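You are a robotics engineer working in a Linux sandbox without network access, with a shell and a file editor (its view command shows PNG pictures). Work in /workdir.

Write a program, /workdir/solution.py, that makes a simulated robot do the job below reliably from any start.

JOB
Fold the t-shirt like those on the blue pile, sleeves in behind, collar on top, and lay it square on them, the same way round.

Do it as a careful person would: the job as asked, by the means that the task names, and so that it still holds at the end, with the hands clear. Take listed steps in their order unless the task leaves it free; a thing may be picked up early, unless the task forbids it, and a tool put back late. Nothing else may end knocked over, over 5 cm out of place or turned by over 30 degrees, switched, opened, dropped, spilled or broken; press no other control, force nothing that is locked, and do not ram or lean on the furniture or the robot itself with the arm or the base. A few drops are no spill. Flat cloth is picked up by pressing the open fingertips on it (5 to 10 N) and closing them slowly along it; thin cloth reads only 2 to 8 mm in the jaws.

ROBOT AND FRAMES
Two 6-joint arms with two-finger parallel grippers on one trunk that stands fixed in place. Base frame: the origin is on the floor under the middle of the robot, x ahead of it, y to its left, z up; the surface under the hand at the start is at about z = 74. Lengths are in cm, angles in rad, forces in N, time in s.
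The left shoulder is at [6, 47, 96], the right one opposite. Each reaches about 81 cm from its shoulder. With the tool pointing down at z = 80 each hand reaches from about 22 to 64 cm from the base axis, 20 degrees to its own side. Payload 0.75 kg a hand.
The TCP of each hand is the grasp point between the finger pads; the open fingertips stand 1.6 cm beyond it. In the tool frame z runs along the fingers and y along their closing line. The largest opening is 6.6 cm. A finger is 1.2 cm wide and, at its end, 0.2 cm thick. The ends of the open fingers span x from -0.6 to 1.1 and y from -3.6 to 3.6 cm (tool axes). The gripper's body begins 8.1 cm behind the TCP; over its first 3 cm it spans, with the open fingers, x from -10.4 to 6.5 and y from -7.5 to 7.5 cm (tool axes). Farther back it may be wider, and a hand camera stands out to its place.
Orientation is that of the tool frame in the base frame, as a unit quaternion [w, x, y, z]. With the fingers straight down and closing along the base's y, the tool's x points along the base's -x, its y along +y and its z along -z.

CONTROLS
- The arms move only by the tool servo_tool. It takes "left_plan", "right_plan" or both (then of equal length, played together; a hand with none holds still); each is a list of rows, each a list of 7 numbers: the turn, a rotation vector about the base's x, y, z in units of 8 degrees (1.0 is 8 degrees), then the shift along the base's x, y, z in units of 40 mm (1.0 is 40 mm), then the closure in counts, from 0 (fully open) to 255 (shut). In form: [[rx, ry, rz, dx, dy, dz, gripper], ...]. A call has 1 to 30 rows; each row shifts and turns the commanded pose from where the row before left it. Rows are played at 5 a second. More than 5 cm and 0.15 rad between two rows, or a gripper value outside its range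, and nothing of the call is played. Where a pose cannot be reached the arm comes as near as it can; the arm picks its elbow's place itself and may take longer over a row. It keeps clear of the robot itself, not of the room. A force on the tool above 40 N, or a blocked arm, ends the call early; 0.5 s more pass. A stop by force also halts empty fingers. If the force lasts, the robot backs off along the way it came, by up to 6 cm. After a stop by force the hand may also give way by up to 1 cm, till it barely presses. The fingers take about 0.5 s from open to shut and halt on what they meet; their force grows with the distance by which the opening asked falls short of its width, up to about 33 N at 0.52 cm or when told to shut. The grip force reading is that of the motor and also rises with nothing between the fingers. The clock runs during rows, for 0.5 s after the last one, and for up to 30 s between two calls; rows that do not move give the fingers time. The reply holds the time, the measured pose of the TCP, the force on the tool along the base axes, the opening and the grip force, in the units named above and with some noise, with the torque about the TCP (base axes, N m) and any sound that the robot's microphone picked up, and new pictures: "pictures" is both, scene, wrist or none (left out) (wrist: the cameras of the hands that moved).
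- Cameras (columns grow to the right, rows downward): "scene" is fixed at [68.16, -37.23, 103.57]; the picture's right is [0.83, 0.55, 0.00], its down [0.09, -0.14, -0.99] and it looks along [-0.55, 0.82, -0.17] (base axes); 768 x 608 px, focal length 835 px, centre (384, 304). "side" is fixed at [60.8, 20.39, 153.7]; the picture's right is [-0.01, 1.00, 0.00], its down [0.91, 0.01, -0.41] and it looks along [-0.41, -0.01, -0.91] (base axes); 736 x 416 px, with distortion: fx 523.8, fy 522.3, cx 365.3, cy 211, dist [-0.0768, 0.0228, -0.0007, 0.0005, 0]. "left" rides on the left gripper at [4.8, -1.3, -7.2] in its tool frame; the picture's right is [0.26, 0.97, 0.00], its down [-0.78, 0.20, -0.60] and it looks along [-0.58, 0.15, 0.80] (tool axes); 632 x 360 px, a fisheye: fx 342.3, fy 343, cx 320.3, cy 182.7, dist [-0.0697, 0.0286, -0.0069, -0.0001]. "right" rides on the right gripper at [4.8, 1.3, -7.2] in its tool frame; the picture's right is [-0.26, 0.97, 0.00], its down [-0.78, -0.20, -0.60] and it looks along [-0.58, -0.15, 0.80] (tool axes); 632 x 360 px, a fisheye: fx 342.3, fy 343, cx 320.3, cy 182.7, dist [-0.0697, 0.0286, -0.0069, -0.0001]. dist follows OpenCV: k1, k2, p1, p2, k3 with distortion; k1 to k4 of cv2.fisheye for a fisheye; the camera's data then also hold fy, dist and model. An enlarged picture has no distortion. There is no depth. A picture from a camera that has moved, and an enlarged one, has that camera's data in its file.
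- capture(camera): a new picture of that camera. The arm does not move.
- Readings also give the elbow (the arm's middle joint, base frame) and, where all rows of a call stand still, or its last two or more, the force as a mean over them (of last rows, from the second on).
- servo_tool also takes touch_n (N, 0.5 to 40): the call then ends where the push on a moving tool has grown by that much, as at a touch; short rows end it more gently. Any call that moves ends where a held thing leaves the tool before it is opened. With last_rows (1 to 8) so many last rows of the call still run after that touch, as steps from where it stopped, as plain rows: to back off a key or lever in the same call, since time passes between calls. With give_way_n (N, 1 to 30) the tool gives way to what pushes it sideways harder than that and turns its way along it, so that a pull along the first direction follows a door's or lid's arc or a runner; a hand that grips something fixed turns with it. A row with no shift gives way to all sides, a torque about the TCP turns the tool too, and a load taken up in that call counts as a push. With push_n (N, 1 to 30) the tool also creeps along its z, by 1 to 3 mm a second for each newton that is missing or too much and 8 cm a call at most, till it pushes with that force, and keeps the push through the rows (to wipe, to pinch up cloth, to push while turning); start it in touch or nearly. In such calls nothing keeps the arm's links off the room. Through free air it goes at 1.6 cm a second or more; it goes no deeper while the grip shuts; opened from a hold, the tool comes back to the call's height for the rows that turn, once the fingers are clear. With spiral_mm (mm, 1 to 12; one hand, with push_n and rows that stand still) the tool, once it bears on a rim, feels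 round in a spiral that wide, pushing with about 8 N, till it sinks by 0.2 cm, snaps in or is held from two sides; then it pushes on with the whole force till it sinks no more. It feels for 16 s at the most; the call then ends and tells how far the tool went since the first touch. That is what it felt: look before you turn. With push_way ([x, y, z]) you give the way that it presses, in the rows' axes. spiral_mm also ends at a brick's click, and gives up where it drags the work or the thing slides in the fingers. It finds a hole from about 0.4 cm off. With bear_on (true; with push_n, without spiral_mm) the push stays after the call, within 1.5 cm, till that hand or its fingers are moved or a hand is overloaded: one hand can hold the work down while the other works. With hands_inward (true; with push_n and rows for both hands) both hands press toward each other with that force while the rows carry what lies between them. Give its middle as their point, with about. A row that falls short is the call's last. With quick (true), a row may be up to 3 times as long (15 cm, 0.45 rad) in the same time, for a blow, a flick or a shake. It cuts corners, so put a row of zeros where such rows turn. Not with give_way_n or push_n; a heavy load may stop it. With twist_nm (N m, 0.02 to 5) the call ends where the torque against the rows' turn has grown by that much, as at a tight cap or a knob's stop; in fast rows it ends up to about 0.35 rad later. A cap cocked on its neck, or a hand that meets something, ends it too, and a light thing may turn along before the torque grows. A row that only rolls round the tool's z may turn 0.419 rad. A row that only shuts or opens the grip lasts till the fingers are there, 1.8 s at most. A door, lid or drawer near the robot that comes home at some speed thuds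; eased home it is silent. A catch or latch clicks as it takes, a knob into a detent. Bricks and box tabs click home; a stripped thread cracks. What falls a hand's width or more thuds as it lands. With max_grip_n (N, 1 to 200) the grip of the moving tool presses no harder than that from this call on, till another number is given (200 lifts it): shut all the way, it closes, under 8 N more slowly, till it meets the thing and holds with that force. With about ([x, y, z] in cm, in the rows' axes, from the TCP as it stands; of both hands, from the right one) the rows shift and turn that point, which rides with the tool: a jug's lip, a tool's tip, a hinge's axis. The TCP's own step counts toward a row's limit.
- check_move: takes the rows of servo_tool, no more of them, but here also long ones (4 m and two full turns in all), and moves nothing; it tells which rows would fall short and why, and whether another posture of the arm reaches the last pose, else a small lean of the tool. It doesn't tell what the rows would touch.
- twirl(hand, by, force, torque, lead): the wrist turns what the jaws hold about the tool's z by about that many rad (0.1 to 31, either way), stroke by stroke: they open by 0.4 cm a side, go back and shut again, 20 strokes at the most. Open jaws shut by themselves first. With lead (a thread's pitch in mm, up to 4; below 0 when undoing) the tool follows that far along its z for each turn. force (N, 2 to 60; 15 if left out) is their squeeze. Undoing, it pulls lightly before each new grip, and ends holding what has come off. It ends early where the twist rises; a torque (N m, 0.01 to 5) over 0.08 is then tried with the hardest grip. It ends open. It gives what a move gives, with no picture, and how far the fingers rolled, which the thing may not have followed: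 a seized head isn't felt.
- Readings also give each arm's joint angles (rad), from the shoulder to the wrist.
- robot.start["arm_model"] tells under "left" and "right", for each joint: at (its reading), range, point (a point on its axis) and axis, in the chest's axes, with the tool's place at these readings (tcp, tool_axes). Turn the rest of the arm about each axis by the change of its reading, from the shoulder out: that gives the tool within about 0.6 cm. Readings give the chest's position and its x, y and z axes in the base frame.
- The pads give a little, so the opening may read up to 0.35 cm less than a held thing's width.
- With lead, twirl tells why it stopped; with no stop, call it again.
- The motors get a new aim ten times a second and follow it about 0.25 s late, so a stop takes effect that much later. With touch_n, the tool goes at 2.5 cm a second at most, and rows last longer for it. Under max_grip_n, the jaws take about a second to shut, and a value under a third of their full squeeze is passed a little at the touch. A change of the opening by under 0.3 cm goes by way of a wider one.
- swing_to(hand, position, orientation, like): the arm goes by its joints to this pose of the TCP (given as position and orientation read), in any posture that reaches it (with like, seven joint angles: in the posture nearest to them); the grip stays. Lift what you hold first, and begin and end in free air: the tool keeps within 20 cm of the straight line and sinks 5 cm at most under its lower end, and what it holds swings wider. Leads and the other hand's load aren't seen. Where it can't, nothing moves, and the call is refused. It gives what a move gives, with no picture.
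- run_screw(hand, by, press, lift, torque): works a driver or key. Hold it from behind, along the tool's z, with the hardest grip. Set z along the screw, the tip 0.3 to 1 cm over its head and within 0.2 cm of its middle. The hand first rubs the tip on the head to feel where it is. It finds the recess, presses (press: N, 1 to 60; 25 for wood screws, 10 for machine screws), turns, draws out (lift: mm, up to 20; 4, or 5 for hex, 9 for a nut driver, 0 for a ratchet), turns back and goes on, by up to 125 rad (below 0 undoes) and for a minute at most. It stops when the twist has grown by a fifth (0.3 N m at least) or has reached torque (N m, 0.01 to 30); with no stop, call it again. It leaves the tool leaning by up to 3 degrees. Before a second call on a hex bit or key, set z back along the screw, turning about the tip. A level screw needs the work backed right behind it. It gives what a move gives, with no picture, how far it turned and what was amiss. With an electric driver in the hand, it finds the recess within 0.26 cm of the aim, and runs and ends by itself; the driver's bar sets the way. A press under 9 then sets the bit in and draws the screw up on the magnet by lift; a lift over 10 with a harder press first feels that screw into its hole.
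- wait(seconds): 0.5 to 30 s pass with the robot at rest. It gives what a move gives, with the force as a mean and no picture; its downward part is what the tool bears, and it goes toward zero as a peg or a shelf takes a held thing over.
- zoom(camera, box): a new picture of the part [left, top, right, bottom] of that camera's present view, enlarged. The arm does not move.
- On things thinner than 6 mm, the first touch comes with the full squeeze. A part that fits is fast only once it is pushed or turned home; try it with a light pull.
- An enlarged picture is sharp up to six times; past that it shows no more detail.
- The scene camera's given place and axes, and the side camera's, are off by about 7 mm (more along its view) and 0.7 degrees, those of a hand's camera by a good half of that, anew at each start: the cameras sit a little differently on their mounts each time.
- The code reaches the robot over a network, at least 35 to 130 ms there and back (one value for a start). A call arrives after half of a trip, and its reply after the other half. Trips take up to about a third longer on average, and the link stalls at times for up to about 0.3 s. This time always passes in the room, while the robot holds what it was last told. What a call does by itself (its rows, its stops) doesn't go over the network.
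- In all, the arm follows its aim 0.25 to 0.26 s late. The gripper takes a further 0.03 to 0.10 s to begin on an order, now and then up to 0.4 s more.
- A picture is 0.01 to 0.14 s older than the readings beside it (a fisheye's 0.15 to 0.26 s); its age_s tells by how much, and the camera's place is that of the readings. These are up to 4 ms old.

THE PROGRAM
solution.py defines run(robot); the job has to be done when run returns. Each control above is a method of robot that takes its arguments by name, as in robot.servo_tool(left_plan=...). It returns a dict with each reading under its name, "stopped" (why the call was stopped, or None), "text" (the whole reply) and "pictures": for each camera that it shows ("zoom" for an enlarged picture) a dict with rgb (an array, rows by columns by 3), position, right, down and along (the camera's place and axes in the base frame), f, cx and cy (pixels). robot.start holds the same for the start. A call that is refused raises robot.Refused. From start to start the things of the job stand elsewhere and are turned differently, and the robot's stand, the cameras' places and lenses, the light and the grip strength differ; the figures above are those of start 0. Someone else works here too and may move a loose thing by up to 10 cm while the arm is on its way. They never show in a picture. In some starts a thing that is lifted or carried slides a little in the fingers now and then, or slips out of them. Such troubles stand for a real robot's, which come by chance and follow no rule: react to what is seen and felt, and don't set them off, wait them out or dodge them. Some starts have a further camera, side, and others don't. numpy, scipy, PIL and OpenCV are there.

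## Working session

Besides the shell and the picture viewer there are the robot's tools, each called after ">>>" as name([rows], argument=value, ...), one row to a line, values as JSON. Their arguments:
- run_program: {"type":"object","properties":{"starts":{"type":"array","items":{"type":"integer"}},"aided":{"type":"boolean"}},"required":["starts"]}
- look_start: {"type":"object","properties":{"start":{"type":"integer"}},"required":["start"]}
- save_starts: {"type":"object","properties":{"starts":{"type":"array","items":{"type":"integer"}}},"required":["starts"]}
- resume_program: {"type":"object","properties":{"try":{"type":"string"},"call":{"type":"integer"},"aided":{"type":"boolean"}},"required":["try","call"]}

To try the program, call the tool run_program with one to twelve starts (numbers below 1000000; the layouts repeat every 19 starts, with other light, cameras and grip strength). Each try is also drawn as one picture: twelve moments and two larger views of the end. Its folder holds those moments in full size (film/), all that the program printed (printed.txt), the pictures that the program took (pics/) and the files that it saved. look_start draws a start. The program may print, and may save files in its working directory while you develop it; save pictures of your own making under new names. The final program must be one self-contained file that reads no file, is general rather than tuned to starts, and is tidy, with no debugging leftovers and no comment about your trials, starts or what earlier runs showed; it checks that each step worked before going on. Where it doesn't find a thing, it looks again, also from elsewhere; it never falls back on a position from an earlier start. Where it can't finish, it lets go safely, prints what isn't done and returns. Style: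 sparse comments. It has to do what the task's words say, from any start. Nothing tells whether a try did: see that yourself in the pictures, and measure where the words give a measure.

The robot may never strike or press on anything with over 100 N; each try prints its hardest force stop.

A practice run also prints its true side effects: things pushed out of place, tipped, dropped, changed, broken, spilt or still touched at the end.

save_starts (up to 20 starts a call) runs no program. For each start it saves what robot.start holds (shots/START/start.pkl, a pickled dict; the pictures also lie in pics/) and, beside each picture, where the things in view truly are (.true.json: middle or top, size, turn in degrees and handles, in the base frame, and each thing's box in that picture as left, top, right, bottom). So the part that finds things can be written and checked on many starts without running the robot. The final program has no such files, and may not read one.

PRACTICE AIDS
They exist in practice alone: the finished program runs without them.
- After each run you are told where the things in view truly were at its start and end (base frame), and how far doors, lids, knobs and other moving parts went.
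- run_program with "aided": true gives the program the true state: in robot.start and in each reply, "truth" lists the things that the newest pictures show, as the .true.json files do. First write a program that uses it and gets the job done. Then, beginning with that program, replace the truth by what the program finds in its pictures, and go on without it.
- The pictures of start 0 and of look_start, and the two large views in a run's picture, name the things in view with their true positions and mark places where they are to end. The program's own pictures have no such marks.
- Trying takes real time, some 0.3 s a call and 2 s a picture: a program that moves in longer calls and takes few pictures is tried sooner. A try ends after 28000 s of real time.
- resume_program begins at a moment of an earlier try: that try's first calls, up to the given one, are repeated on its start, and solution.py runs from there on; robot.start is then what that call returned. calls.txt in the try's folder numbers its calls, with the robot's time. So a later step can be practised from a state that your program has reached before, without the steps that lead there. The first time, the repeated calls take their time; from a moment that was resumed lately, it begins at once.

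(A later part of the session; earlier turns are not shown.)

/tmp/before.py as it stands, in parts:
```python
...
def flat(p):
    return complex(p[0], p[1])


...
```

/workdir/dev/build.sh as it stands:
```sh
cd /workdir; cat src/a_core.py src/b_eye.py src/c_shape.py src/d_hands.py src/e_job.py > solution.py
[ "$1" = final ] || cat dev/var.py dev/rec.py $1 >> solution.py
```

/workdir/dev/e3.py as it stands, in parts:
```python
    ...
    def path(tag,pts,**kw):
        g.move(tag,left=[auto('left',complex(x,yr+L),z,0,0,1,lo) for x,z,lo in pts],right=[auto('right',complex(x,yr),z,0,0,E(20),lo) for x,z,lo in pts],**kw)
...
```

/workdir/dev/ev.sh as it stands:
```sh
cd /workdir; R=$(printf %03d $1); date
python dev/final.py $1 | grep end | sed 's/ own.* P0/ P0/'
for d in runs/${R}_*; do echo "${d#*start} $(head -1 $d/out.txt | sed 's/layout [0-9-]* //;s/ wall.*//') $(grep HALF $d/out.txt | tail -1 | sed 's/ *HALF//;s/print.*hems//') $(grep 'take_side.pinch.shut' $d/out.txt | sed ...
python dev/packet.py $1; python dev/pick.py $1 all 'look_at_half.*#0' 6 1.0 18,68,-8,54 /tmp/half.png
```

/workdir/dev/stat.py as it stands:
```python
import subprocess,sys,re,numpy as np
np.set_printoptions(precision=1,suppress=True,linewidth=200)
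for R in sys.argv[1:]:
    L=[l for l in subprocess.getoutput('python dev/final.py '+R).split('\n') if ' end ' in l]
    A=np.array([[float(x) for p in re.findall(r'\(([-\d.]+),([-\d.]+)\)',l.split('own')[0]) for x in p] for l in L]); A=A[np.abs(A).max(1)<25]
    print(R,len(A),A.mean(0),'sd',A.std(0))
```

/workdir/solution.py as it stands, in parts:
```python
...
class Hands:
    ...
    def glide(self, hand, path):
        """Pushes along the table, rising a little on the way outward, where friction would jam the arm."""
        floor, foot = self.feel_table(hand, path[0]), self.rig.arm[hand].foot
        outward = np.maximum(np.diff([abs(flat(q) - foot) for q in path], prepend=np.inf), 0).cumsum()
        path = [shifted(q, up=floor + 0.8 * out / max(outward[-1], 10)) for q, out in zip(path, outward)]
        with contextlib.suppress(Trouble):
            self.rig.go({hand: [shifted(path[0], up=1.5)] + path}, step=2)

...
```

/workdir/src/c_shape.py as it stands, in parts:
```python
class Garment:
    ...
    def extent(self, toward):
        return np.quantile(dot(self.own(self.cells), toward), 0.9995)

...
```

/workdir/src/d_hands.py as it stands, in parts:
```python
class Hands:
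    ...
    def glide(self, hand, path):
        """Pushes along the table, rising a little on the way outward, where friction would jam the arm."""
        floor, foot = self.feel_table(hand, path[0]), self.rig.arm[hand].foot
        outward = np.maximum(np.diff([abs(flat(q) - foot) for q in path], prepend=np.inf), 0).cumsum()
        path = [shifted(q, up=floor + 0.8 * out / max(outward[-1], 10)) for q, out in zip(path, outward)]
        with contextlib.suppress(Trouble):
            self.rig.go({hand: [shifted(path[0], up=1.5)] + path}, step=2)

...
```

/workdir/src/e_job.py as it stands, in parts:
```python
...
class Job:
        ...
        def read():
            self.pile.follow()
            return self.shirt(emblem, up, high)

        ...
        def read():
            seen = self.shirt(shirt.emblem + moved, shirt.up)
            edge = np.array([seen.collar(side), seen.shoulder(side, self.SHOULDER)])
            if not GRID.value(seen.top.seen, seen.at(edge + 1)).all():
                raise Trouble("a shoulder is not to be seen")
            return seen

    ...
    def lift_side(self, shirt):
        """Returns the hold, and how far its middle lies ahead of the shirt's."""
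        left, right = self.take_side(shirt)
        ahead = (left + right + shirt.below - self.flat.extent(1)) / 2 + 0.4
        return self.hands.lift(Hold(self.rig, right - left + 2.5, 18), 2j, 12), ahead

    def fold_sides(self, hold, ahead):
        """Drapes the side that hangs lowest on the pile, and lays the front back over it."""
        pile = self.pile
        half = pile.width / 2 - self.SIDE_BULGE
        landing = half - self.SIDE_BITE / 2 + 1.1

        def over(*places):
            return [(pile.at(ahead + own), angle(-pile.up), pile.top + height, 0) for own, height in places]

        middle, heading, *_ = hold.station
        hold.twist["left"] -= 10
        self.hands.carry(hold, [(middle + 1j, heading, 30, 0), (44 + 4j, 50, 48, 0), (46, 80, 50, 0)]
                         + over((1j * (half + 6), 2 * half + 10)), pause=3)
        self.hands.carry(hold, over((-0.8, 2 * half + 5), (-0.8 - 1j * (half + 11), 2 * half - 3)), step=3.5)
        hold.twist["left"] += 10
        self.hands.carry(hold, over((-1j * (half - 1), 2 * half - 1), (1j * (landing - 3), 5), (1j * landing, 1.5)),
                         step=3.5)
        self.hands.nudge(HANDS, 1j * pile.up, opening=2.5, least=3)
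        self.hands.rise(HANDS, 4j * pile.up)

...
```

View /tmp/ends.png

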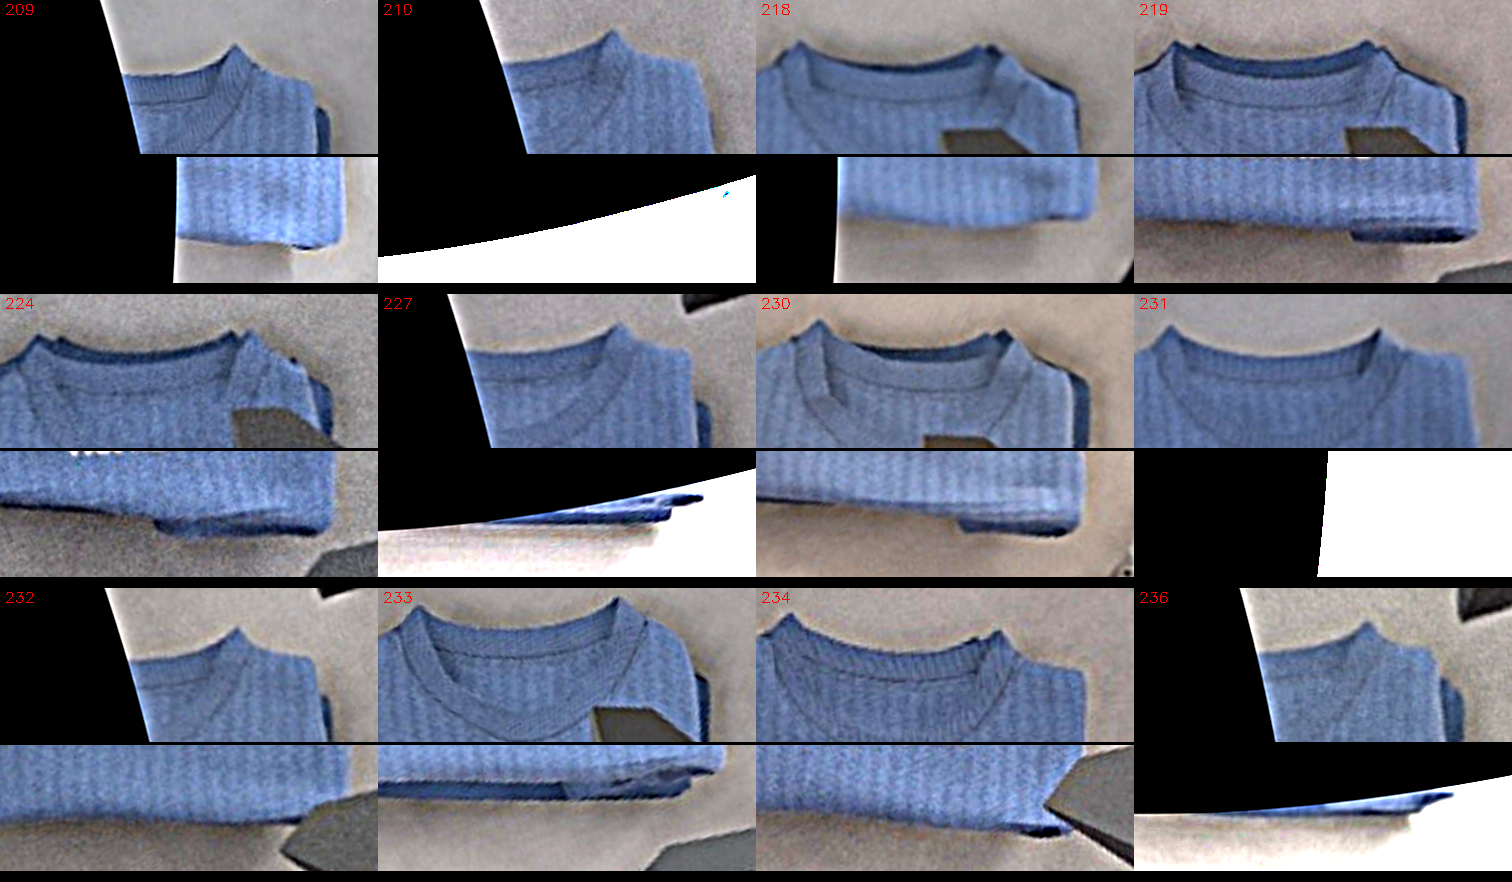

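```bash
cd /workdir && python - <<'EOF'
import re,glob,numpy as np
R=[]
for f in sorted(glob.glob('runs/02[123]_*/out.txt')+glob.glob('runs/031_*/out.txt')):
    L=open(f).read().split('\n')
    for i,l in enumerate(L):
        m=re.match(r'GLIDE r(\d+)-(\d+) floor ([-\d.]+)/([-\d.]+)\(([-\d]+)N!?\) gap ([-\d.]+)(!?) F(\d+)',l)
        if not m: continue
        ps=[re.search(r'p=\[ *([-\d.]+) +([-\d.]+) +([-\d.]+) *\].*err=\[ *([-\d.]+) +([-\d.]+) +([-\d.]+)',k) for k in L[i-6:i]]; ps=[list(map(float,p.groups())) for p in ps if p]
        r0=abs(complex(*ps[-2][:2])-(6-47j)); pl=next((k for k in L[i:i+12] if k.startswith('PLAN')),'')
        R.append((int(m[1]),int(m[2]),round(r0),float(m[3]),float(m[4]),float(m[6]),m[7],int(m[8]),ps[-2][5],ps[-1][5],ps[-1][:2],pl[5:],f.split('/')[1]))
print(len(R))
for r in sorted(R,key=lambda r:(r[1]-r[0])):
    if r[0]<=29 and r[1]-r[0]>=2: print('r %d>%d>%d floor %.1f/%.1f gap %.1f%s F%d err %.1f>%.1f'%(r[2],r[0],r[1],*r[3:10]),r[10],r[11])
g=np.array([r[5] for r in R if r[0]>29]); print('others',len(g),np.quantile(g,[0,.1,.5,.9,1]))
EOF
```

```text
201
r 36>29>33 floor -0.1/-0.5 gap 0.6 F5 err 1.1>0.6 [34.7, -31.5] 15/-51 miss (-0.9-1.2j) 2 shear 1.0/2
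r 37>29>34 floor 0.1/-0.4 gap 0.8 F5 err 1.1>0.9 [35.1, -31.5] 16/-50 miss (-1.3-1.5j) 2 shear 1.1/2
r 37>29>34 floor 0.3/0.2 gap 0.9 F6 err 0.8>0.6 [34.7, -31.6] 16/-50 miss (-1.3-1.1j) 2 shear 1.1/2
r 37>29>34 floor 0.1/-0.4 gap 0.6 F4 err 1.1>0.7 [35.6, -32.0] 18/-50 miss (-1.1-1j) 2 shear 1.0/2
r 37>29>34 floor 0.2/-0.2 gap 0.7 F5 err 1.1>0.7 [34.9, -31.2] 16/-51 miss (-0.5-0.7j) 2 shear 1.0/2
r 31>28>34 floor -0.1/-0.2 gap 0.8 F4 err 0.8>0.5 [35.7, -32.6] 18/-41 miss (-0.6-0.4j) 2 shear 1.0/2
r 31>27>34 floor -0.1/-0.3 gap 0.7 F5 err 0.9>0.5 [35.7, -32.5] 18/-41 miss (-0.6-0.4j) 1 shear 1.0/2
r 27>27>34 floor -0.1/-0.6 gap 0.9 F6 err 1.2>0.8 [34.0, -29.6] 4/1 miss (-1.1-0.2j) -1 shear 0.9/0
r 31>27>34 floor 0.1/-0.3 gap 0.7 F4 err 1.0>0.5 [35.5, -32.7] 18/-41 miss (-0.8-0.4j) 2 shear 1.1/2
r 26>26>34 floor -0.0/-0.4 gap 1.0 F5 err 1.0>0.7 [33.9, -29.0] 5/-2 miss (-0.2+0.4j) 1 shear 1.2/1
r 41>25>34 floor 0.7/0.3 gap 1.1 F7 err 1.0>0.7 [31.7, -26.0] 19/-81 miss (-3.5-2j) 1 shear 1.8/-1
r 33>25>34 floor 0.2/-0.2 gap 1.0! F3 err 1.1>1.0 [30.8, -28.8] 14/-54 miss (-0.8-2.6j) -4 shear 1.3/2
r 42>25>34 floor 0.4/-0.1 gap 1.2 F7 err 1.2>1.0 [32.0, -26.2] 19/-82 miss (-3.7-2.1j) 1 shear 1.8/-1
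r 41>25>34 floor 0.4/0.2 gap 0.9! F1 err 0.8>0.7 [30.3, -30.6] 17/-68 miss (-2.7-3j) -4 shear 1.1/2
r 33>25>34 floor 0.3/0.2 gap 1.3 F10 err 0.8>0.7 [31.9, -26.6] 17/-63 miss (-2.9-1.9j) 1 shear 14.9/-59
r 28>28>37 floor -0.0/-0.4 gap 0.9 F7 err 1.1>0.6 [35.2, -26.4] 5/-1 miss (-0.4+1.1j) 1 shear 1.4/1
r 40>25>35 floor 0.1/-0.2 gap 1.1 F10 err 1.0>0.7 [32.4, -26.1] 22/-75 miss (-1.3-1.3j) 1 shear 1.5/1
r 30>25>35 floor 0.1/-0.4 gap 1.1 F8 err 1.1>0.8 [31.9, -24.7] 15/-60 miss (-1.2-1.5j) 2 shear 1.5/1
r 40>25>35 floor 0.1/0.1 gap 1.4 F9 err 0.6>0.6 [32.5, -25.6] 22/-76 miss (-1.1-0.8j) 1 shear 1.6/1
r 25>24>35 floor 0.0/-0.4 gap 0.8 F5 err 1.0>0.4 [30.7, -23.6] 12/-54 miss (-1.2-1.1j) 1 shear 1.5/1
r 24>24>35 floor 0.0/-0.3 gap 1.1 F9 err 0.9>0.5 [30.7, -23.4] 11/-50 miss (-0.9-1.3j) 2 shear 1.4/1
r 25>25>36 floor 0.1/-0.5 gap 0.9 F5 err 1.2>0.7 [33.9, -25.3] 14/-40 miss (-0.3+0.3j) 1 shear 1.1/2
r 24>24>35 floor -0.1/-0.5 gap 0.9 F5 err 1.0>0.5 [30.4, -23.2] 11/-50 miss (-1-1j) 1 shear 1.5/1
r 30>24>35 floor 0.2/-0.1 gap 1.0 F5 err 1.0>0.5 [30.9, -23.7] 15/-62 miss (-1.1-1.2j) 2 shear 1.5/1
others 168 [-0.3  -0.1   0.1   0.53  2.  ]
```

```bash
cd /workdir && python - <<'EOF'
import re,glob,numpy as np
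for runs in (('021','022','023','031'),('020',)):
  R=[]
  for f in sorted(sum((glob.glob(f'runs/{r}_*/out.txt') for r in runs),[])):
    L=open(f).read().split('\n')
    for i,l in enumerate(L):
        if not re.match(r'\d+ \S*glide.glide t=',l): continue
        ps=[re.search(r'p=\[ *([-\d.]+) +([-\d.]+) +([-\d.]+) *\].*err=\[ *([-\d.]+) +([-\d.]+) +([-\d.]+) *\] F=\[ *([-\d.]+) +([-\d.]+) +([-\d.]+)',k) for k in L[i-3:i+1]]; ps=[list(map(float,p.groups())) for p in ps if p]
        if len(ps)<2: continue
        r=[abs(complex(*p[:2])-(6-47j)) for p in ps[-2:]]
        R.append((*r,ps[-2][2],ps[-1][2],ps[-2][5],ps[-1][5],np.linalg.norm(ps[-1][6:8]),ps[-1][8],'STOP' in L[i+1]))
  R=np.array(R); print(runs,len(R))
  for lo,hi in((20,32),(32,43),(43,52),(52,70)):
    for a,b in((-40,-8),(-8,-2),(-2,2),(2,7),(7,40)):
        s=R[(R[:,0]>=lo)&(R[:,0]<hi)&(R[:,1]-R[:,0]>=a)&(R[:,1]-R[:,0]<b)]
        if len(s): print(f' r0 {lo}-{hi} dr {a}..{b} n={len(s)} z {s[:,2].mean():.1f}>{s[:,3].mean():.1f} ({s[:,3].min():.1f}..{s[:,3].max():.1f}) err {s[:,4].mean():.1f}>{s[:,5].mean():.1f} Fxy {s[:,6].mean():.0f} Fz {s[:,7].mean():.0f} stops {s[:,8].sum():.0f}')
EOF
f=$(ls -d runs/020_* | head -1); sed -n '/def glide(self, hand/,/def check_hold/p' $f/solution.py | head -12; grep -A10 '^V=' $f/solution.py | cut -c1-200 | tr '\n' ' '; grep -l 'STOP stopped' runs/020_*/out.txt | xargs head -qn1
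```

```text
('021', '022', '023', '031') 201
 r0 20-32 dr -8..-2 n=3 z 0.2>0.3 (0.3..0.3) err 1.1>0.5 Fxy 3 Fz -2 stops 0
 r0 20-32 dr -2..2 n=4 z 0.2>0.9 (0.3..1.2) err 0.9>0.5 Fxy 4 Fz 1 stops 0
 r0 20-32 dr 2..7 n=4 z 0.2>1.1 (1.0..1.4) err 1.2>0.8 Fxy 5 Fz 3 stops 0
 r0 20-32 dr 7..40 n=6 z 0.2>1.2 (1.1..1.3) err 1.0>0.6 Fxy 5 Fz 3 stops 0
 r0 32-43 dr -40..-8 n=7 z 0.4>0.9 (0.5..1.8) err 0.9>0.5 Fxy 3 Fz -0 stops 1
 r0 32-43 dr -8..-2 n=29 z 0.3>0.7 (0.1..1.8) err 1.0>0.5 Fxy 5 Fz 0 stops 1
 r0 32-43 dr -2..2 n=16 z 0.3>0.7 (0.1..1.7) err 0.9>0.5 Fxy 5 Fz 2 stops 0
 r0 43-52 dr -40..-8 n=29 z 0.3>0.4 (0.2..1.0) err 0.9>0.3 Fxy 6 Fz -2 stops 0
 r0 43-52 dr -8..-2 n=17 z 0.3>0.3 (0.1..0.6) err 0.9>0.2 Fxy 9 Fz 2 stops 0
 r0 43-52 dr -2..2 n=1 z 0.7>1.1 (1.1..1.1) err 0.6>0.3 Fxy 9 Fz 4 stops 0
 r0 52-70 dr -40..-8 n=76 z 0.2>0.2 (-0.2..2.1) err 0.5>0.1 Fxy 8 Fz -0 stops 0
 r0 52-70 dr -8..-2 n=4 z 0.3>0.3 (0.2..0.6) err 0.8>0.1 Fxy 11 Fz 2 stops 0
 r0 52-70 dr -2..2 n=2 z 0.8>0.8 (0.7..1.0) err 0.3>0.1 Fxy 7 Fz 2 stops 0
('020',) 118
 r0 20-32 dr -8..-2 n=3 z 0.3>0.3 (0.2..0.5) err 1.1>0.7 Fxy 2 Fz 0 stops 2
 r0 20-32 dr -2..2 n=3 z 0.3>0.6 (0.3..0.9) err 0.7>0.2 Fxy 2 Fz 2 stops 1
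 r0 20-32 dr 2..7 n=3 z 0.1>1.1 (0.6..1.4) err 1.0>0.6 Fxy 5 Fz 2 stops 0
 r0 20-32 dr 7..40 n=6 z 0.2>1.2 (1.0..1.5) err 1.0>0.6 Fxy 5 Fz 2 stops 0
 r0 32-43 dr -40..-8 n=9 z 0.5>1.0 (0.1..1.7) err 0.9>0.6 Fxy 6 Fz 2 stops 1
 r0 32-43 dr -8..-2 n=18 z 0.3>0.6 (-0.0..2.0) err 0.9>0.5 Fxy 5 Fz 0 stops 1
 r0 32-43 dr -2..2 n=12 z 0.3>0.9 (0.2..1.5) err 0.8>0.4 Fxy 5 Fz 3 stops 0
 r0 43-52 dr -40..-8 n=14 z 0.4>0.4 (-0.0..2.0) err 0.8>0.3 Fxy 6 Fz -0 stops 0
 r0 43-52 dr -8..-2 n=10 z 0.3>0.3 (-0.1..0.7) err 0.7>0.2 Fxy 9 Fz 2 stops 0
 r0 43-52 dr -2..2 n=3 z 0.4>0.5 (0.4..0.7) err 0.7>0.4 Fxy 6 Fz 2 stops 0
 r0 52-70 dr -40..-8 n=27 z 0.2>0.6 (-0.0..2.0) err 0.2>0.1 Fxy 6 Fz -1 stops 0
 r0 52-70 dr -8..-2 n=7 z 0.3>0.3 (0.2..0.4) err 0.4>-0.1 Fxy 11 Fz 4 stops 0
 r0 52-70 dr -2..2 n=1 z 0.3>0.4 (0.4..0.4) err 0.7>0.2 Fxy 2 Fz -1 stops 0
    def glide(self, hand, path):
        """Pushes along the table, rising a little on the way outward, where friction would jam the arm."""
        floor, foot = self.feel_table(hand, path[0]), self.rig.arm[hand].foot
        outward = np.maximum(np.diff([abs(flat(q) - foot) for q in path], prepend=np.inf), 0).cumsum()
        path = [shifted(q, up=floor + 0.9 * out / max(outward[-1], 10)) for q, out in zip(path, outward)]
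        with contextlib.suppress(Trouble):
            self.rig.go({hand: [shifted(path[0], up=1.5)] + path}, step=2)

    def check_hold(self, hands):
V=dict(stretch=3.8,tw=0,brush=1,drag=15.5,f_in=2.3,h_in=2.5,stretch2=2.5,curl=-10,pat_in=4,pat_z=.5,pat_lean=-20,d_l=11,d_h=-3,r_l=-1,r_h=-1,dx=24.5,dz=6,pat2=0,bite=3.5,z0=-0.2,zr=0) VARIANTS={ 0:dict(bite=4.5), 1:dict(pat2=1), 2:dict(bite=4.5,pat2=1), 3:dict(), 5:dict(bite=4.5), 6:dict(bite=4.5,pat2=1), 8:dict(), 9:dict(pat2=1), 13:dict(bite=4.5,pat2=1), layout 10 None wall 7326.501935243607
layout 17 None wall 7324.118875026703
layout 18 {} wall 7325.141483545303
layout 3 {} wall 7326.629745006561
layout 9 {'pat2': 1} wall 7323.212749004364
```

```bash
cd /workdir && mkdir -p old/r31 && cp -r src old/r31/ && python - <<'EOF'
import sys; sys.path.insert(0,'dev'); from sub import sub
sub('src/e_job.py',"over((-0.8, 2 * half + 5), (-0.8 - 1j * (half + 11), 2 * half - 3))","over((0, 2 * half + 5), (-1j * (half + 11), 2 * half - 3))")
sub('src/e_job.py',"self.SIDE_BITE / 2 + 1.1","self.SIDE_BITE / 2 + 1.5")
sub('src/e_job.py',"self.flat.extent(1)) / 2 + 0.4","self.flat.extent(1)) / 2 + 0.1")
sub('src/d_hands.py',"floor + 0.8 * out / max(outward[-1], 10)","floor + min(out / 12, 0.3 + out / 50)")
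EOF
sh dev/build.sh; python -c "import solution"
```

```text
(no output)
```

>>> run_program(starts=[218,224,230,237,238,239,240,241,242,245,246,265], aided=true)

```text
start 218: the program ran to its end; ended at 242 s after 174 calls; force stops 1, the hardest at 40 N; side effects: none; picture: runs/032_start218/film.png
truly, at the start (base frame, cm): blue work t-shirt middle [47.0, 15.9, 74.7], its own corners (two of the hem, then the upper outer ends) [[48.0, 26.6, 76.7], [31.4, 44.6, 74.2], [40.3, 7.1, 77.1], [58.6, -3.9, 76.2]], the middle of its top edge [42.7, -13.8, 74.2], 68% lying open
truly, at the end (base frame, cm): blue work t-shirt middle [42.8, -46.5, 79.0], its own corners (two of the hem, then the upper outer ends) [[52.9, -34.7, 78.2], [51.7, -42.0, 78.5], [42.7, -42.1, 78.0], [48.8, -46.7, 78.9]], the middle of its top edge [60.8, -40.4, 78.1], 30% lying open; folded blue t-shirt middle [45.2, -45.1, 76.9], turned -70.0 degrees
truly, parts that move: mailer left inner wall turns from 90 (shut) to 0 (open) degrees: -0 at the start, -0 to -0 on the way, -0 at the end; mailer left wall top turns from 90 (shut) to 0 (open) degrees: -0 at the start, -0 to -0 on the way, -0 at the end; mailer left outer wall turns from 90 (shut) to 0 (open) degrees: -0 at the start, -0 to -0 on the way, -0 at the end; mailer left front ear turns from 90 (shut) to 0 (open) degrees: -0 at the start, -0 to -0 on the way, -0 at the end

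start 224: the program ran to its end; ended at 246 s after 172 calls; force stops 0; side effects: none; picture: runs/032_start224/film.png
truly, at the start (base frame, cm): blue work t-shirt middle [47.8, 13.0, 74.7], its own corners (two of the hem, then the upper outer ends) [[46.4, 23.6, 76.7], [25.9, 37.2, 74.2], [43.4, 2.8, 77.1], [63.8, -3.5, 76.2]], the middle of its top edge [50.6, -16.9, 74.2], 67% lying open
truly, at the end (base frame, cm): blue work t-shirt middle [39.8, -48.4, 79.0], its own corners (two of the hem, then the upper outer ends) [[52.6, -39.9, 78.1], [49.6, -47.8, 78.1], [41.0, -46.4, 78.0], [46.0, -47.3, 80.0]], the middle of its top edge [58.2, -45.0, 78.1], 31% lying open
truly, parts that move: mailer left inner wall turns from 90 (shut) to 0 (open) degrees: -0 at the start, -0 to -0 on the way, -0 at the end; mailer left front ear turns from 90 (shut) to 0 (open) degrees: -0 at the start, -0 to -0 on the way, -0 at the end; mailer back wall turns from 90 (shut) to 0 (open) degrees: -0 at the start, -0 to -0 on the way, -0 at the end; mailer left outer wall turns from 90 (shut) to 0 (open) degrees: -0 at the start, -0 to -0 on the way, -0 at the end

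start 230: the program ran to its end; ended at 253 s after 175 calls; force stops 0; side effects: none; picture: runs/032_start230/film.png
truly, at the start (base frame, cm): blue work t-shirt middle [47.2, 14.1, 74.7], its own corners (two of the hem, then the upper outer ends) [[46.3, 24.8, 76.7], [26.6, 39.4, 74.2], [42.3, 4.2, 77.1], [62.4, -3.1, 76.2]], the middle of its top edge [48.6, -15.9, 74.2], 67% lying open; folded blue t-shirt middle [50.6, -40.5, 76.9], turned -81.0 degrees
truly, at the end (base frame, cm): blue work t-shirt middle [48.4, -42.3, 79.1], its own corners (two of the hem, then the upper outer ends) [[61.5, -29.7, 78.1], [57.5, -37.8, 78.1], [49.0, -37.7, 78.0], [55.1, -42.1, 79.8]], the middle of its top edge [66.5, -38.9, 78.1], 30% lying open
truly, parts that move: mailer left inner wall turns from 90 (shut) to 0 (open) degrees: -0 at the start, -0 to -0 on the way, -0 at the end

start 237: the program ran to its end; ended at 254 s after 163 calls; force stops 1, the hardest at 40 N; side effects: none; picture: runs/032_start237/film.png
truly, at the start (base frame, cm): blue work t-shirt middle [47.0, 15.9, 74.7], its own corners (two of the hem, then the upper outer ends) [[48.0, 26.6, 76.7], [31.4, 44.6, 74.2], [40.3, 7.1, 77.1], [58.6, -3.9, 76.2]], the middle of its top edge [42.7, -13.8, 74.2], 68% lying open
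truly, at the end (base frame, cm): blue work t-shirt middle [44.2, -45.6, 79.1], its own corners (two of the hem, then the upper outer ends) [[53.6, -32.8, 78.1], [52.0, -40.8, 78.1], [45.1, -41.1, 78.0], [49.3, -46.1, 80.0]], the middle of its top edge [61.2, -37.9, 78.1], 30% lying open; folded blue t-shirt middle [46.8, -45.1, 76.9], turned -68.0 degrees
truly, parts that move: mailer left inner wall turns from 90 (shut) to 0 (open) degrees: -0 at the start, -0 to -0 on the way, -0 at the end; mailer left wall top turns from 90 (shut) to 0 (open) degrees: -0 at the start, -0 to -0 on the way, -0 at the end; mailer left outer wall turns from 90 (shut) to 0 (open) degrees: -0 at the start, -0 to -0 on the way, -0 at the end; mailer left front ear turns from 90 (shut) to 0 (open) degrees: -0 at the start, -0 to -0 on the way, -0 at the end; mailer back wall turns from 90 (shut) to 0 (open) degrees: -0 at the start, -0 to -0 on the way, -0 at the end; mailer lid turns from 90 (shut) to 0 (open) degrees: -0 at the start, -0 to -0 on the way, -0 at the end

start 238: the program ran to its end; ended at 308 s after 228 calls; force stops 0; side effects: none; picture: runs/032_start238/film.png
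truly, at the start (base frame, cm): blue work t-shirt middle [44.3, 10.7, 74.7], its own corners (two of the hem, then the upper outer ends) [[43.9, 21.4, 76.7], [25.1, 37.2, 74.2], [38.8, 1.1, 77.1], [58.4, -7.3, 76.2]], the middle of its top edge [43.9, -19.3, 74.2], 67% lying open
truly, at the end (base frame, cm): blue work t-shirt middle [38.2, -45.2, 79.0], its own corners (two of the hem, then the upper outer ends) [[50.6, -39.5, 78.2], [50.0, -46.2, 78.6], [41.2, -41.3, 78.0], [44.3, -48.4, 78.8]], the middle of its top edge [57.2, -43.2, 78.1], 29% lying open; folded blue t-shirt middle [40.5, -44.6, 76.9], turned -87.0 degrees; folded blue t-shirt middle [40.6, -44.3, 74.9], turned -90.0 degrees
truly, parts that move: mailer left inner wall turns from 90 (shut) to 0 (open) degrees: -0 at the start, -0 to -0 on the way, -0 at the end

start 239: the program ran to its end; ended at 250 s after 180 calls; force stops 0; side effects: none; picture: runs/032_start239/film.png
truly, at the start (base frame, cm): blue work t-shirt middle [44.8, 13.6, 74.7], its own corners (two of the hem, then the upper outer ends) [[45.3, 24.3, 76.7], [27.7, 41.4, 74.2], [38.6, 4.4, 77.1], [57.6, -5.5, 76.2]], the middle of its top edge [42.2, -16.3, 74.2], 68% lying open
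truly, at the end (base frame, cm): blue work t-shirt middle [44.2, -43.0, 79.1], its own corners (two of the hem, then the upper outer ends) [[57.8, -33.3, 78.4], [54.4, -41.8, 78.6], [44.6, -39.8, 78.0], [49.7, -45.5, 78.8]], the middle of its top edge [62.3, -40.7, 78.1], 29% lying open; folded blue t-shirt middle [46.7, -42.8, 76.9], turned -83.0 degrees
truly, parts that move: mailer left inner wall turns from 90 (shut) to 0 (open) degrees: -0 at the start, -0 to -0 on the way, -0 at the end; mailer left wall top turns from 90 (shut) to 0 (open) degrees: -0 at the start, -0 to -0 on the way, -0 at the end; mailer left outer wall turns from 90 (shut) to 0 (open) degrees: -0 at the start, -0 to -0 on the way, -0 at the end; mailer left front ear turns from 90 (shut) to 0 (open) degrees: -0 at the start, -0 to -0 on the way, -0 at the end

start 240: the program ran to its end; ended at 250 s after 181 calls; force stops 0; side effects: none; picture: runs/032_start240/film.png
truly, at the start (base frame, cm): blue work t-shirt middle [47.5, 13.4, 74.7], its own corners (two of the hem, then the upper outer ends) [[49.2, 24.0, 76.7], [33.7, 43.1, 74.2], [40.2, 5.0, 77.1], [57.9, -7.0, 76.2]], the middle of its top edge [41.3, -16.0, 74.2], 68% lying open
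truly, at the end (base frame, cm): blue work t-shirt middle [44.9, -47.2, 79.0], its own corners (two of the hem, then the upper outer ends) [[57.8, -39.3, 78.2], [54.9, -46.6, 79.1], [47.7, -43.0, 78.0], [50.8, -49.7, 78.8]], the middle of its top edge [64.0, -46.7, 78.1], 31% lying open; folded blue t-shirt middle [46.4, -47.7, 76.9], turned -87.0 degrees
truly, parts that move: mailer left inner wall turns from 90 (shut) to 0 (open) degrees: -0 at the start, -0 to -0 on the way, -0 at the end; mailer tuck flap turns from 90 (shut) to 0 (open) degrees: -0 at the start, -0 to -0 on the way, -0 at the end

start 241: the program ran to its end; ended at 267 s after 191 calls; force stops 0; side effects: none; picture: runs/032_start241/film.png
truly, at the start (base frame, cm): blue work t-shirt middle [45.2, 13.7, 74.7], its own corners (two of the hem, then the upper outer ends) [[44.3, 24.4, 76.7], [24.6, 39.0, 74.2], [40.3, 3.8, 77.1], [60.4, -3.5, 76.2]], the middle of its top edge [46.6, -16.3, 74.2], 67% lying open
truly, at the end (base frame, cm): blue work t-shirt middle [42.1, -39.4, 78.8], its own corners (two of the hem, then the upper outer ends) [[52.0, -29.6, 78.1], [51.4, -39.6, 78.7], [44.8, -36.7, 78.0], [40.4, -21.6, 74.1]], the middle of its top edge [60.6, -41.4, 78.1], 31% lying open; folded blue t-shirt middle [44.3, -41.1, 76.9], turned -91.0 degrees; folded blue t-shirt middle [44.4, -41.7, 74.9], turned -93.0 degrees
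truly, parts that move: mailer left lid wing turns from 90 (shut) to 0 (open) degrees: 0 at the start, 0 to 0 on the way, 0 at the end; mailer lid turns from 90 (shut) to 0 (open) degrees: -0 at the start, -0 to -0 on the way, -0 at the end; mailer front wall turns from 90 (shut) to 0 (open) degrees: 0 at the start, 0 to 0 on the way, 0 at the end
Not done: folding the shirt onto the pile; it does not lie square.

start 242: the program ran to its end; ended at 244 s after 173 calls; force stops 0; side effects: none; picture: runs/032_start242/film.png
truly, at the start (base frame, cm): blue work t-shirt middle [49.1, 14.0, 74.7], its own corners (two of the hem, then the upper outer ends) [[50.0, 24.7, 76.7], [33.3, 42.6, 74.2], [42.4, 5.1, 77.1], [60.9, -5.7, 76.2]], the middle of its top edge [45.0, -15.8, 74.2], 67% lying open
truly, at the end (base frame, cm): blue work t-shirt middle [43.6, -45.9, 78.9], its own corners (two of the hem, then the upper outer ends) [[56.0, -41.2, 78.1], [56.1, -47.1, 78.2], [46.6, -42.6, 78.0], [47.9, -50.7, 78.9]], the middle of its top edge [62.3, -44.6, 78.1], 30% lying open
truly, parts that move: mailer left inner wall turns from 90 (shut) to 0 (open) degrees: -0 at the start, -0 to -0 on the way, -0 at the end; mailer left wall top turns from 90 (shut) to 0 (open) degrees: -0 at the start, -0 to -0 on the way, -0 at the end; mailer left outer wall turns from 90 (shut) to 0 (open) degrees: -0 at the start, -0 to -0 on the way, -0 at the end; mailer left back ear turns from 90 (shut) to 0 (open) degrees: 0 at the start, 0 to 0 on the way, 0 at the end; mailer left front ear turns from 90 (shut) to 0 (open) degrees: -0 at the start, -0 to -0 on the way, -0 at the end

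start 245: the program ran to its end; ended at 210 s after 150 calls; force stops 0; side effects: none; picture: runs/032_start245/film.png
truly, at the start (base frame, cm): blue work t-shirt middle [47.7, 14.5, 74.7], its own corners (two of the hem, then the upper outer ends) [[49.4, 25.0, 76.7], [33.9, 44.1, 74.2], [40.4, 6.0, 77.1], [58.1, -6.0, 76.2]], the middle of its top edge [41.5, -15.0, 74.2], 67% lying open
truly, at the end (base frame, cm): blue work t-shirt middle [41.6, -45.2, 78.9], its own corners (two of the hem, then the upper outer ends) [[53.7, -38.6, 78.1], [51.7, -45.7, 78.7], [43.1, -44.1, 78.0], [42.5, -41.7, 78.6]], the middle of its top edge [60.4, -39.3, 78.1], 32% lying open
truly, parts that move: mailer left inner wall turns from 90 (shut) to 0 (open) degrees: -0 at the start, -0 to -0 on the way, -0 at the end; mailer left wall top turns from 90 (shut) to 0 (open) degrees: -0 at the start, -0 to -0 on the way, -0 at the end; mailer left outer wall turns from 90 (shut) to 0 (open) degrees: -0 at the start, -0 to -0 on the way, -0 at the end; mailer left front ear turns from 90 (shut) to 0 (open) degrees: -0 at the start, -0 to -0 on the way, -0 at the end

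start 246: the program ran to its end; ended at 245 s after 167 calls; force stops 0; side effects: none; picture: runs/032_start246/film.png
truly, at the start (base frame, cm): blue work t-shirt middle [47.7, 16.0, 74.7], its own corners (two of the hem, then the upper outer ends) [[47.0, 26.7, 76.7], [27.5, 41.7, 74.2], [42.6, 6.2, 77.1], [62.6, -1.5, 76.2]], the middle of its top edge [48.5, -14.0, 74.2], 67% lying open
truly, at the end (base frame, cm): blue work t-shirt middle [41.9, -42.6, 79.0], its own corners (two of the hem, then the upper outer ends) [[55.4, -35.5, 78.1], [55.8, -43.7, 78.0], [45.3, -38.7, 78.0], [45.7, -42.0, 78.5]], the middle of its top edge [59.7, -39.4, 78.1], 29% lying open; folded blue t-shirt middle [43.1, -41.9, 76.9], turned -83.0 degrees
truly, parts that move: mailer left inner wall turns from 90 (shut) to 0 (open) degrees: -0 at the start, -0 to -0 on the way, -0 at the end; mailer left wall top turns from 90 (shut) to 0 (open) degrees: -0 at the start, -0 to -0 on the way, -0 at the end; mailer left outer wall turns from 90 (shut) to 0 (open) degrees: -0 at the start, -0 to -0 on the way, -0 at the end; mailer left front ear turns from 90 (shut) to 0 (open) degrees: -0 at the start, -0 to -0 on the way, -0 at the end; mailer back wall turns from 90 (shut) to 0 (open) degrees: -0 at the start, -0 to -0 on the way, -0 at the end; mailer front wall turns from 90 (shut) to 0 (open) degrees: 0 at the start, 0 to 0 on the way, 0 at the end

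start 265: the program ran to its end; ended at 220 s after 158 calls; force stops 1, the hardest at 40 N; side effects: none; picture: runs/032_start265/film.png
truly, at the start (base frame, cm): blue work t-shirt middle [47.7, 16.0, 74.7], its own corners (two of the hem, then the upper outer ends) [[47.0, 26.7, 76.7], [27.5, 41.7, 74.2], [42.6, 6.2, 77.1], [62.6, -1.5, 76.2]], the middle of its top edge [48.5, -14.0, 74.2], 67% lying open
truly, at the end (base frame, cm): blue work t-shirt middle [39.7, -42.0, 79.0], its own corners (two of the hem, then the upper outer ends) [[52.9, -36.0, 78.2], [51.2, -43.5, 78.7], [42.9, -38.5, 78.0], [45.5, -43.1, 79.8]], the middle of its top edge [57.9, -39.5, 78.1], 30% lying open
truly, parts that move: mailer left inner wall turns from 90 (shut) to 0 (open) degrees: -0 at the start, -0 to -0 on the way, -0 at the end; mailer left wall top turns from 90 (shut) to 0 (open) degrees: -0 at the start, -0 to -0 on the way, -0 at the end; mailer left outer wall turns from 90 (shut) to 0 (open) degrees: -0 at the start, -0 to -0 on the way, -0 at the end; mailer left front ear turns from 90 (shut) to 0 (open) degrees: -0 at the start, -0 to -0 on the way, -0 at the end; mailer left back ear turns from 90 (shut) to 0 (open) degrees: 0 at the start, 0 to 0 on the way, 0 at the end; mailer front wall turns from 90 (shut) to 0 (open) degrees: 0 at the start, 0 to 0 on the way, 0 at the end
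```

```bash
cd /workdir && sh dev/build.sh final; sh dev/ev.sh 32; python dev/stat.py 31 32; grep -h -B1 'STOP stopped' runs/032_*/out.txt | cut -c1-170; grep -h 'GLIDE r2' runs/032_*/out.txt | sort | paste - - ; cp /tmp/packet.png /tmp/packet_true.png; python dev/off.py 32
```

```text
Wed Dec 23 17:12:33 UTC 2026
 218  end (13.8,14.1) (-18.0,12.7) (-18.8,-15.2) (16.5,-13.1) neck (16.3,-0.9) z0.2 top 3.8 P0 0.0/0 P1 1.7/0
 224  end (14.1,15.4) (-18.3,14.3) (-18.2,-14.1) (15.6,-12.9) neck (16.2,1.3) z0.2 top 3.4 P0 12.2/-26 P1 2.0/3
 230  end (14.4,13.7) (-16.5,13.7) (-18.8,-12.8) (16.1,-12.9) neck (16.3,-0.6) z0.2 top 3.4 P0 16.3/-64 P1 1.5/4
 237  end (13.6,15.1) (-17.2,14.4) (-18.6,-13.7) (16.2,-10.4) neck (16.0,1.3) z0.2 top 4.1 P0 0.0/0 P1 2.3/2
 238  end (14.6,14.8) (-19.6,11.9) (-17.5,-14.7) (16.8,-12.9) neck (16.8,0.5) z0.2 top 3.5 P0 0.6/3 P1 1.7/3
 239  end (13.7,14.4) (-17.2,14.0) (-18.7,-13.2) (15.3,-13.0) neck (15.7,0.2) z0.2 top 3.9 P0 15.5/-45 P1 1.1/6
 240  end (14.9,15.5) (-17.6,13.4) (-18.2,-13.0) (17.9,-12.0) neck (17.6,0.1) z0.2 top 3.6 P0 18.7/-45 P1 1.5/4
 241  end (12.4,16.0) (-14.7,15.5) (-18.9,-13.0) (16.3,-12.8) neck (16.3,-0.0) z0.2 top 3.9 P0 3.0/0 P1 2.4/0
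 242  end (14.8,13.7) (-19.1,13.4) (-19.0,-13.7) (15.1,-13.4) neck (15.8,0.3) z0.2 top 3.3 P0 0.0/0 P1 0.4/5
 245  end (16.6,14.8) (-17.9,14.9) (-19.0,-13.4) (15.8,-11.3) neck (17.4,1.7) z0.2 top 3.5 P0 20.1/-73 P1 1.1/5
 246  end (14.7,13.9) (-17.5,12.5) (-17.2,-14.1) (16.5,-14.2) neck (16.8,0.5) z0.2 top 3.6 P0 0.0/0 P1 1.2/5
 265  end (14.3,15.6) (-18.9,14.3) (-18.9,-12.7) (15.5,-13.0) neck (15.9,1.6) z0.2 top 3.4 P0 0.0/0 P1 2.1/3
218 None below 14.0 skew -2.8 [14.8+21.2j 15.3-24.9j] l0.64 r0.7 
 STOP stopped in row 29 (right hand): the force on the tool passed its limit at 40 N (the readings are from after the stop); the commanded pose is n
 TROUBLE slide.stroke.stroke.glide.glide._t ('a move was stopped: stopped in row 29 (right hand): the force on the tool passed its limit at 40 N (th
224 None below 14.0 skew -4.0 [15.8+21.j 14.2-23.9j] l0.7 r0.62 
230 None below 13.5 skew -1.8 [17.7+20.5j 15.8-25.4j] l0.66 r0.7 
237 None below 13.6 skew -3.0 [14.5+19.j 15.2-25.7j] l0.59 r0.65 
 STOP stopped in row 29 (right hand): the force on the tool passed its limit at 40 N (the readings are from after the stop); the commanded pose is n
 TROUBLE slide.stroke.stroke.glide.glide._t ('a move was stopped: stopped in row 29 (right hand): the force on the tool passed its limit at 40 N (th
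238 None below 13.8 skew -0.6 [15.4+22.j 14.2-23.j] l0.76 r0.78 
 TROUBLE try_twice.lift_shoulders.take_shoulders.take.on_cloth.level._t ('a place that is needed lies out of reach',)
239 None below 13.4 skew -1.2 [16.2+18.6j 14.2-23.j ] l0.65 r0.76 
240 None below 14.2 skew -1.2 [14.6+21.2j 15.3-23.7j] l0.67 r0.73 
241 None below 12.9 skew -1.0 [11.2+17.j 15.2-24.7j] l0.83 r0.74 
 TROUBLE _t ('it does not lie square',)
242 None below 14.5 skew 1.4 [14.9+21.8j 15.5-23.4j] l0.56 r0.78 
245 None below 14.6 skew -1.5 [15.1+22.8j 12.4-24.2j] l0.42 r0.68 l0.57 
246 None below 13.4 skew -1.3 [16.6+22.j 16.2-24.5j] l0.82 r0.84 
265 None below 13.4 skew -0.9 [15.5+22.6j 15.8-22.5j] l0.7 r0.7 
 STOP stopped in row 23 (right hand): the force on the tool passed its limit at 40 N (the readings are from after the stop); the commanded pose is n
 TROUBLE slide.stroke.stroke.glide.glide._t ('a move was stopped: stopped in row 23 (right hand): the force on the tool passed its limit at 40 N (th
31 12 [ 14.7  13.9 -17.5  12.8 -18.5 -14.6  16.  -13.3  16.5  -1. ] sd [0.8 0.9 1.2 0.7 1.  0.7 1.  0.8 0.7 0.6]
32 12 [ 14.3  14.8 -17.7  13.8 -18.5 -13.6  16.1 -12.7  16.4   0.5] sd [1.  0.8 1.2 1.  0.6 0.7 0.7 1.  0.6 0.8]
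86 slide.stroke.stroke.glide.glide t=118/1844 r p=[ 30.6 -30.3   1.4] yaw=39 ln=6 err=[-0.2 -0.4  0.7] F=[ 1.  1. -2.] op=6.59
   STOP stopped in row 29 (right hand): the force on the tool passed its limit at 40 N (the readings are from after the stop); the commanded pose is now the measured one 
--
83 slide.stroke.stroke.glide.glide t=133/2038 r p=[ 31.  -27.7   1.6] yaw=35 ln=7 err=[-0.2 -0.4  0.9] F=[-1.  0. -2.] op=6.59
   STOP stopped in row 29 (right hand): the force on the tool passed its limit at 40 N (the readings are from after the stop); the commanded pose is now the measured one 
--
81 slide.stroke.stroke.glide.glide t=111/1688 r p=[ 31.7 -28.    1.4] yaw=32 ln=8 err=[-0.3 -0.1  1. ] F=[1. 2. 2.] op=6.58
   STOP stopped in row 23 (right hand): the force on the tool passed its limit at 40 N (the readings are from after the stop); the commanded pose is now the measured one 
GLIDE r23-35 floor 0.0/-0.6(20N) gap 0.7 F5	GLIDE r24-35 floor 0.2/-0.1(8N) gap 0.9 F5
GLIDE r25-34 floor 0.0/-0.1(7N) gap 1.0 F5	GLIDE r25-34 floor 0.4/-0.1(8N) gap 0.9! F3
GLIDE r25-34 floor 0.4/0.1(13N) gap 0.8! F2	GLIDE r25-34 floor 0.5/-0.0(11N) gap 0.9 F13
GLIDE r25-34 floor 0.7/0.5(10N) gap 0.9! F3	GLIDE r26-26 floor 0.1/-0.4(10N) gap 0.1 F5
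GLIDE r26-26 floor 0.3/-0.2(8N) gap -0.1 F6	GLIDE r29-29 floor -0.3/-0.1(11N) gap 0.7 F5
GLIDE r29-33 floor 0.1/-0.2(11N) gap 0.8 F5	
218 beyond collar/fold/left/right  -1.6   0.6   0.6   1.0  fold L/M/R 18.7 18.4 19.2  size 36.7 x 30.3 turn  0.0  hull [16.3 18.8 14.4 15.1]
224 beyond collar/fold/left/right  -0.4   0.6   1.8   0.0  fold L/M/R 18.4 18.9 18.4  size 37.9 x 30.5 turn  0.3  hull [17.2 18.9 15.9 14.1]
230 beyond collar/fold/left/right  -1.0   0.1   1.2  -0.6  fold L/M/R 17.7 18.0 18.6  size 36.8 x 29.2 turn  0.0  hull [16.6 18.2 15.1 13.5]
237 beyond collar/fold/left/right  -1.4   0.3   1.6   0.1  fold L/M/R 18.2 18.0 18.7  size 36.6 x 30.4 turn  0.0  hull [16.6 18.5 15.6 14. ]
238 beyond collar/fold/left/right  -0.0   0.5   0.4   0.0  fold L/M/R 19.2 18.6 18.0  size 37.6 x 28.9 turn  1.5  hull [17.4 18.6 14.2 14.1]
239 beyond collar/fold/left/right  -1.5   0.5   1.1  -0.3  fold L/M/R 18.2 18.3 19.1  size 36.6 x 29.7 turn -1.6  hull [16.4 18.4 15.3 13.3]
240 beyond collar/fold/left/right   1.2  -0.2   2.0  -0.3  fold L/M/R 18.3 18.4 18.1  size 38.5 x 30.6 turn  2.6  hull [18.6 18.3 16.  13.2]
241 beyond collar/fold/left/right  -0.4  -0.2   5.8  -1.0  fold L/M/R 17.4 17.9 18.6  size 37.2 x 33.7 turn  0.0  hull [16.9 18.  15.3 13.2]
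242 beyond collar/fold/left/right  -1.7   1.0   1.0  -0.2  fold L/M/R 19.2 19.0 19.7  size 36.7 x 29.6 turn -0.8  hull [16.3 18.9 14.9 13.9]
245 beyond collar/fold/left/right   0.2   1.0   2.0  -0.6  fold L/M/R 18.2 18.4 19.8  size 38.8 x 30.1 turn  0.0  hull [18.  19.  16.1 13.4]
246 beyond collar/fold/left/right  -0.9  -0.6   0.8  -0.2  fold L/M/R 17.8 17.9 18.0  size 35.9 x 29.4 turn  0.0  hull [17.  17.8 14.9 14. ]
265 beyond collar/fold/left/right  -1.4   0.6   0.8   0.1  fold L/M/R 18.7 18.9 19.3  size 36.8 x 29.8 turn  0.0  hull [16.5 18.7 14.8 13.4]
```

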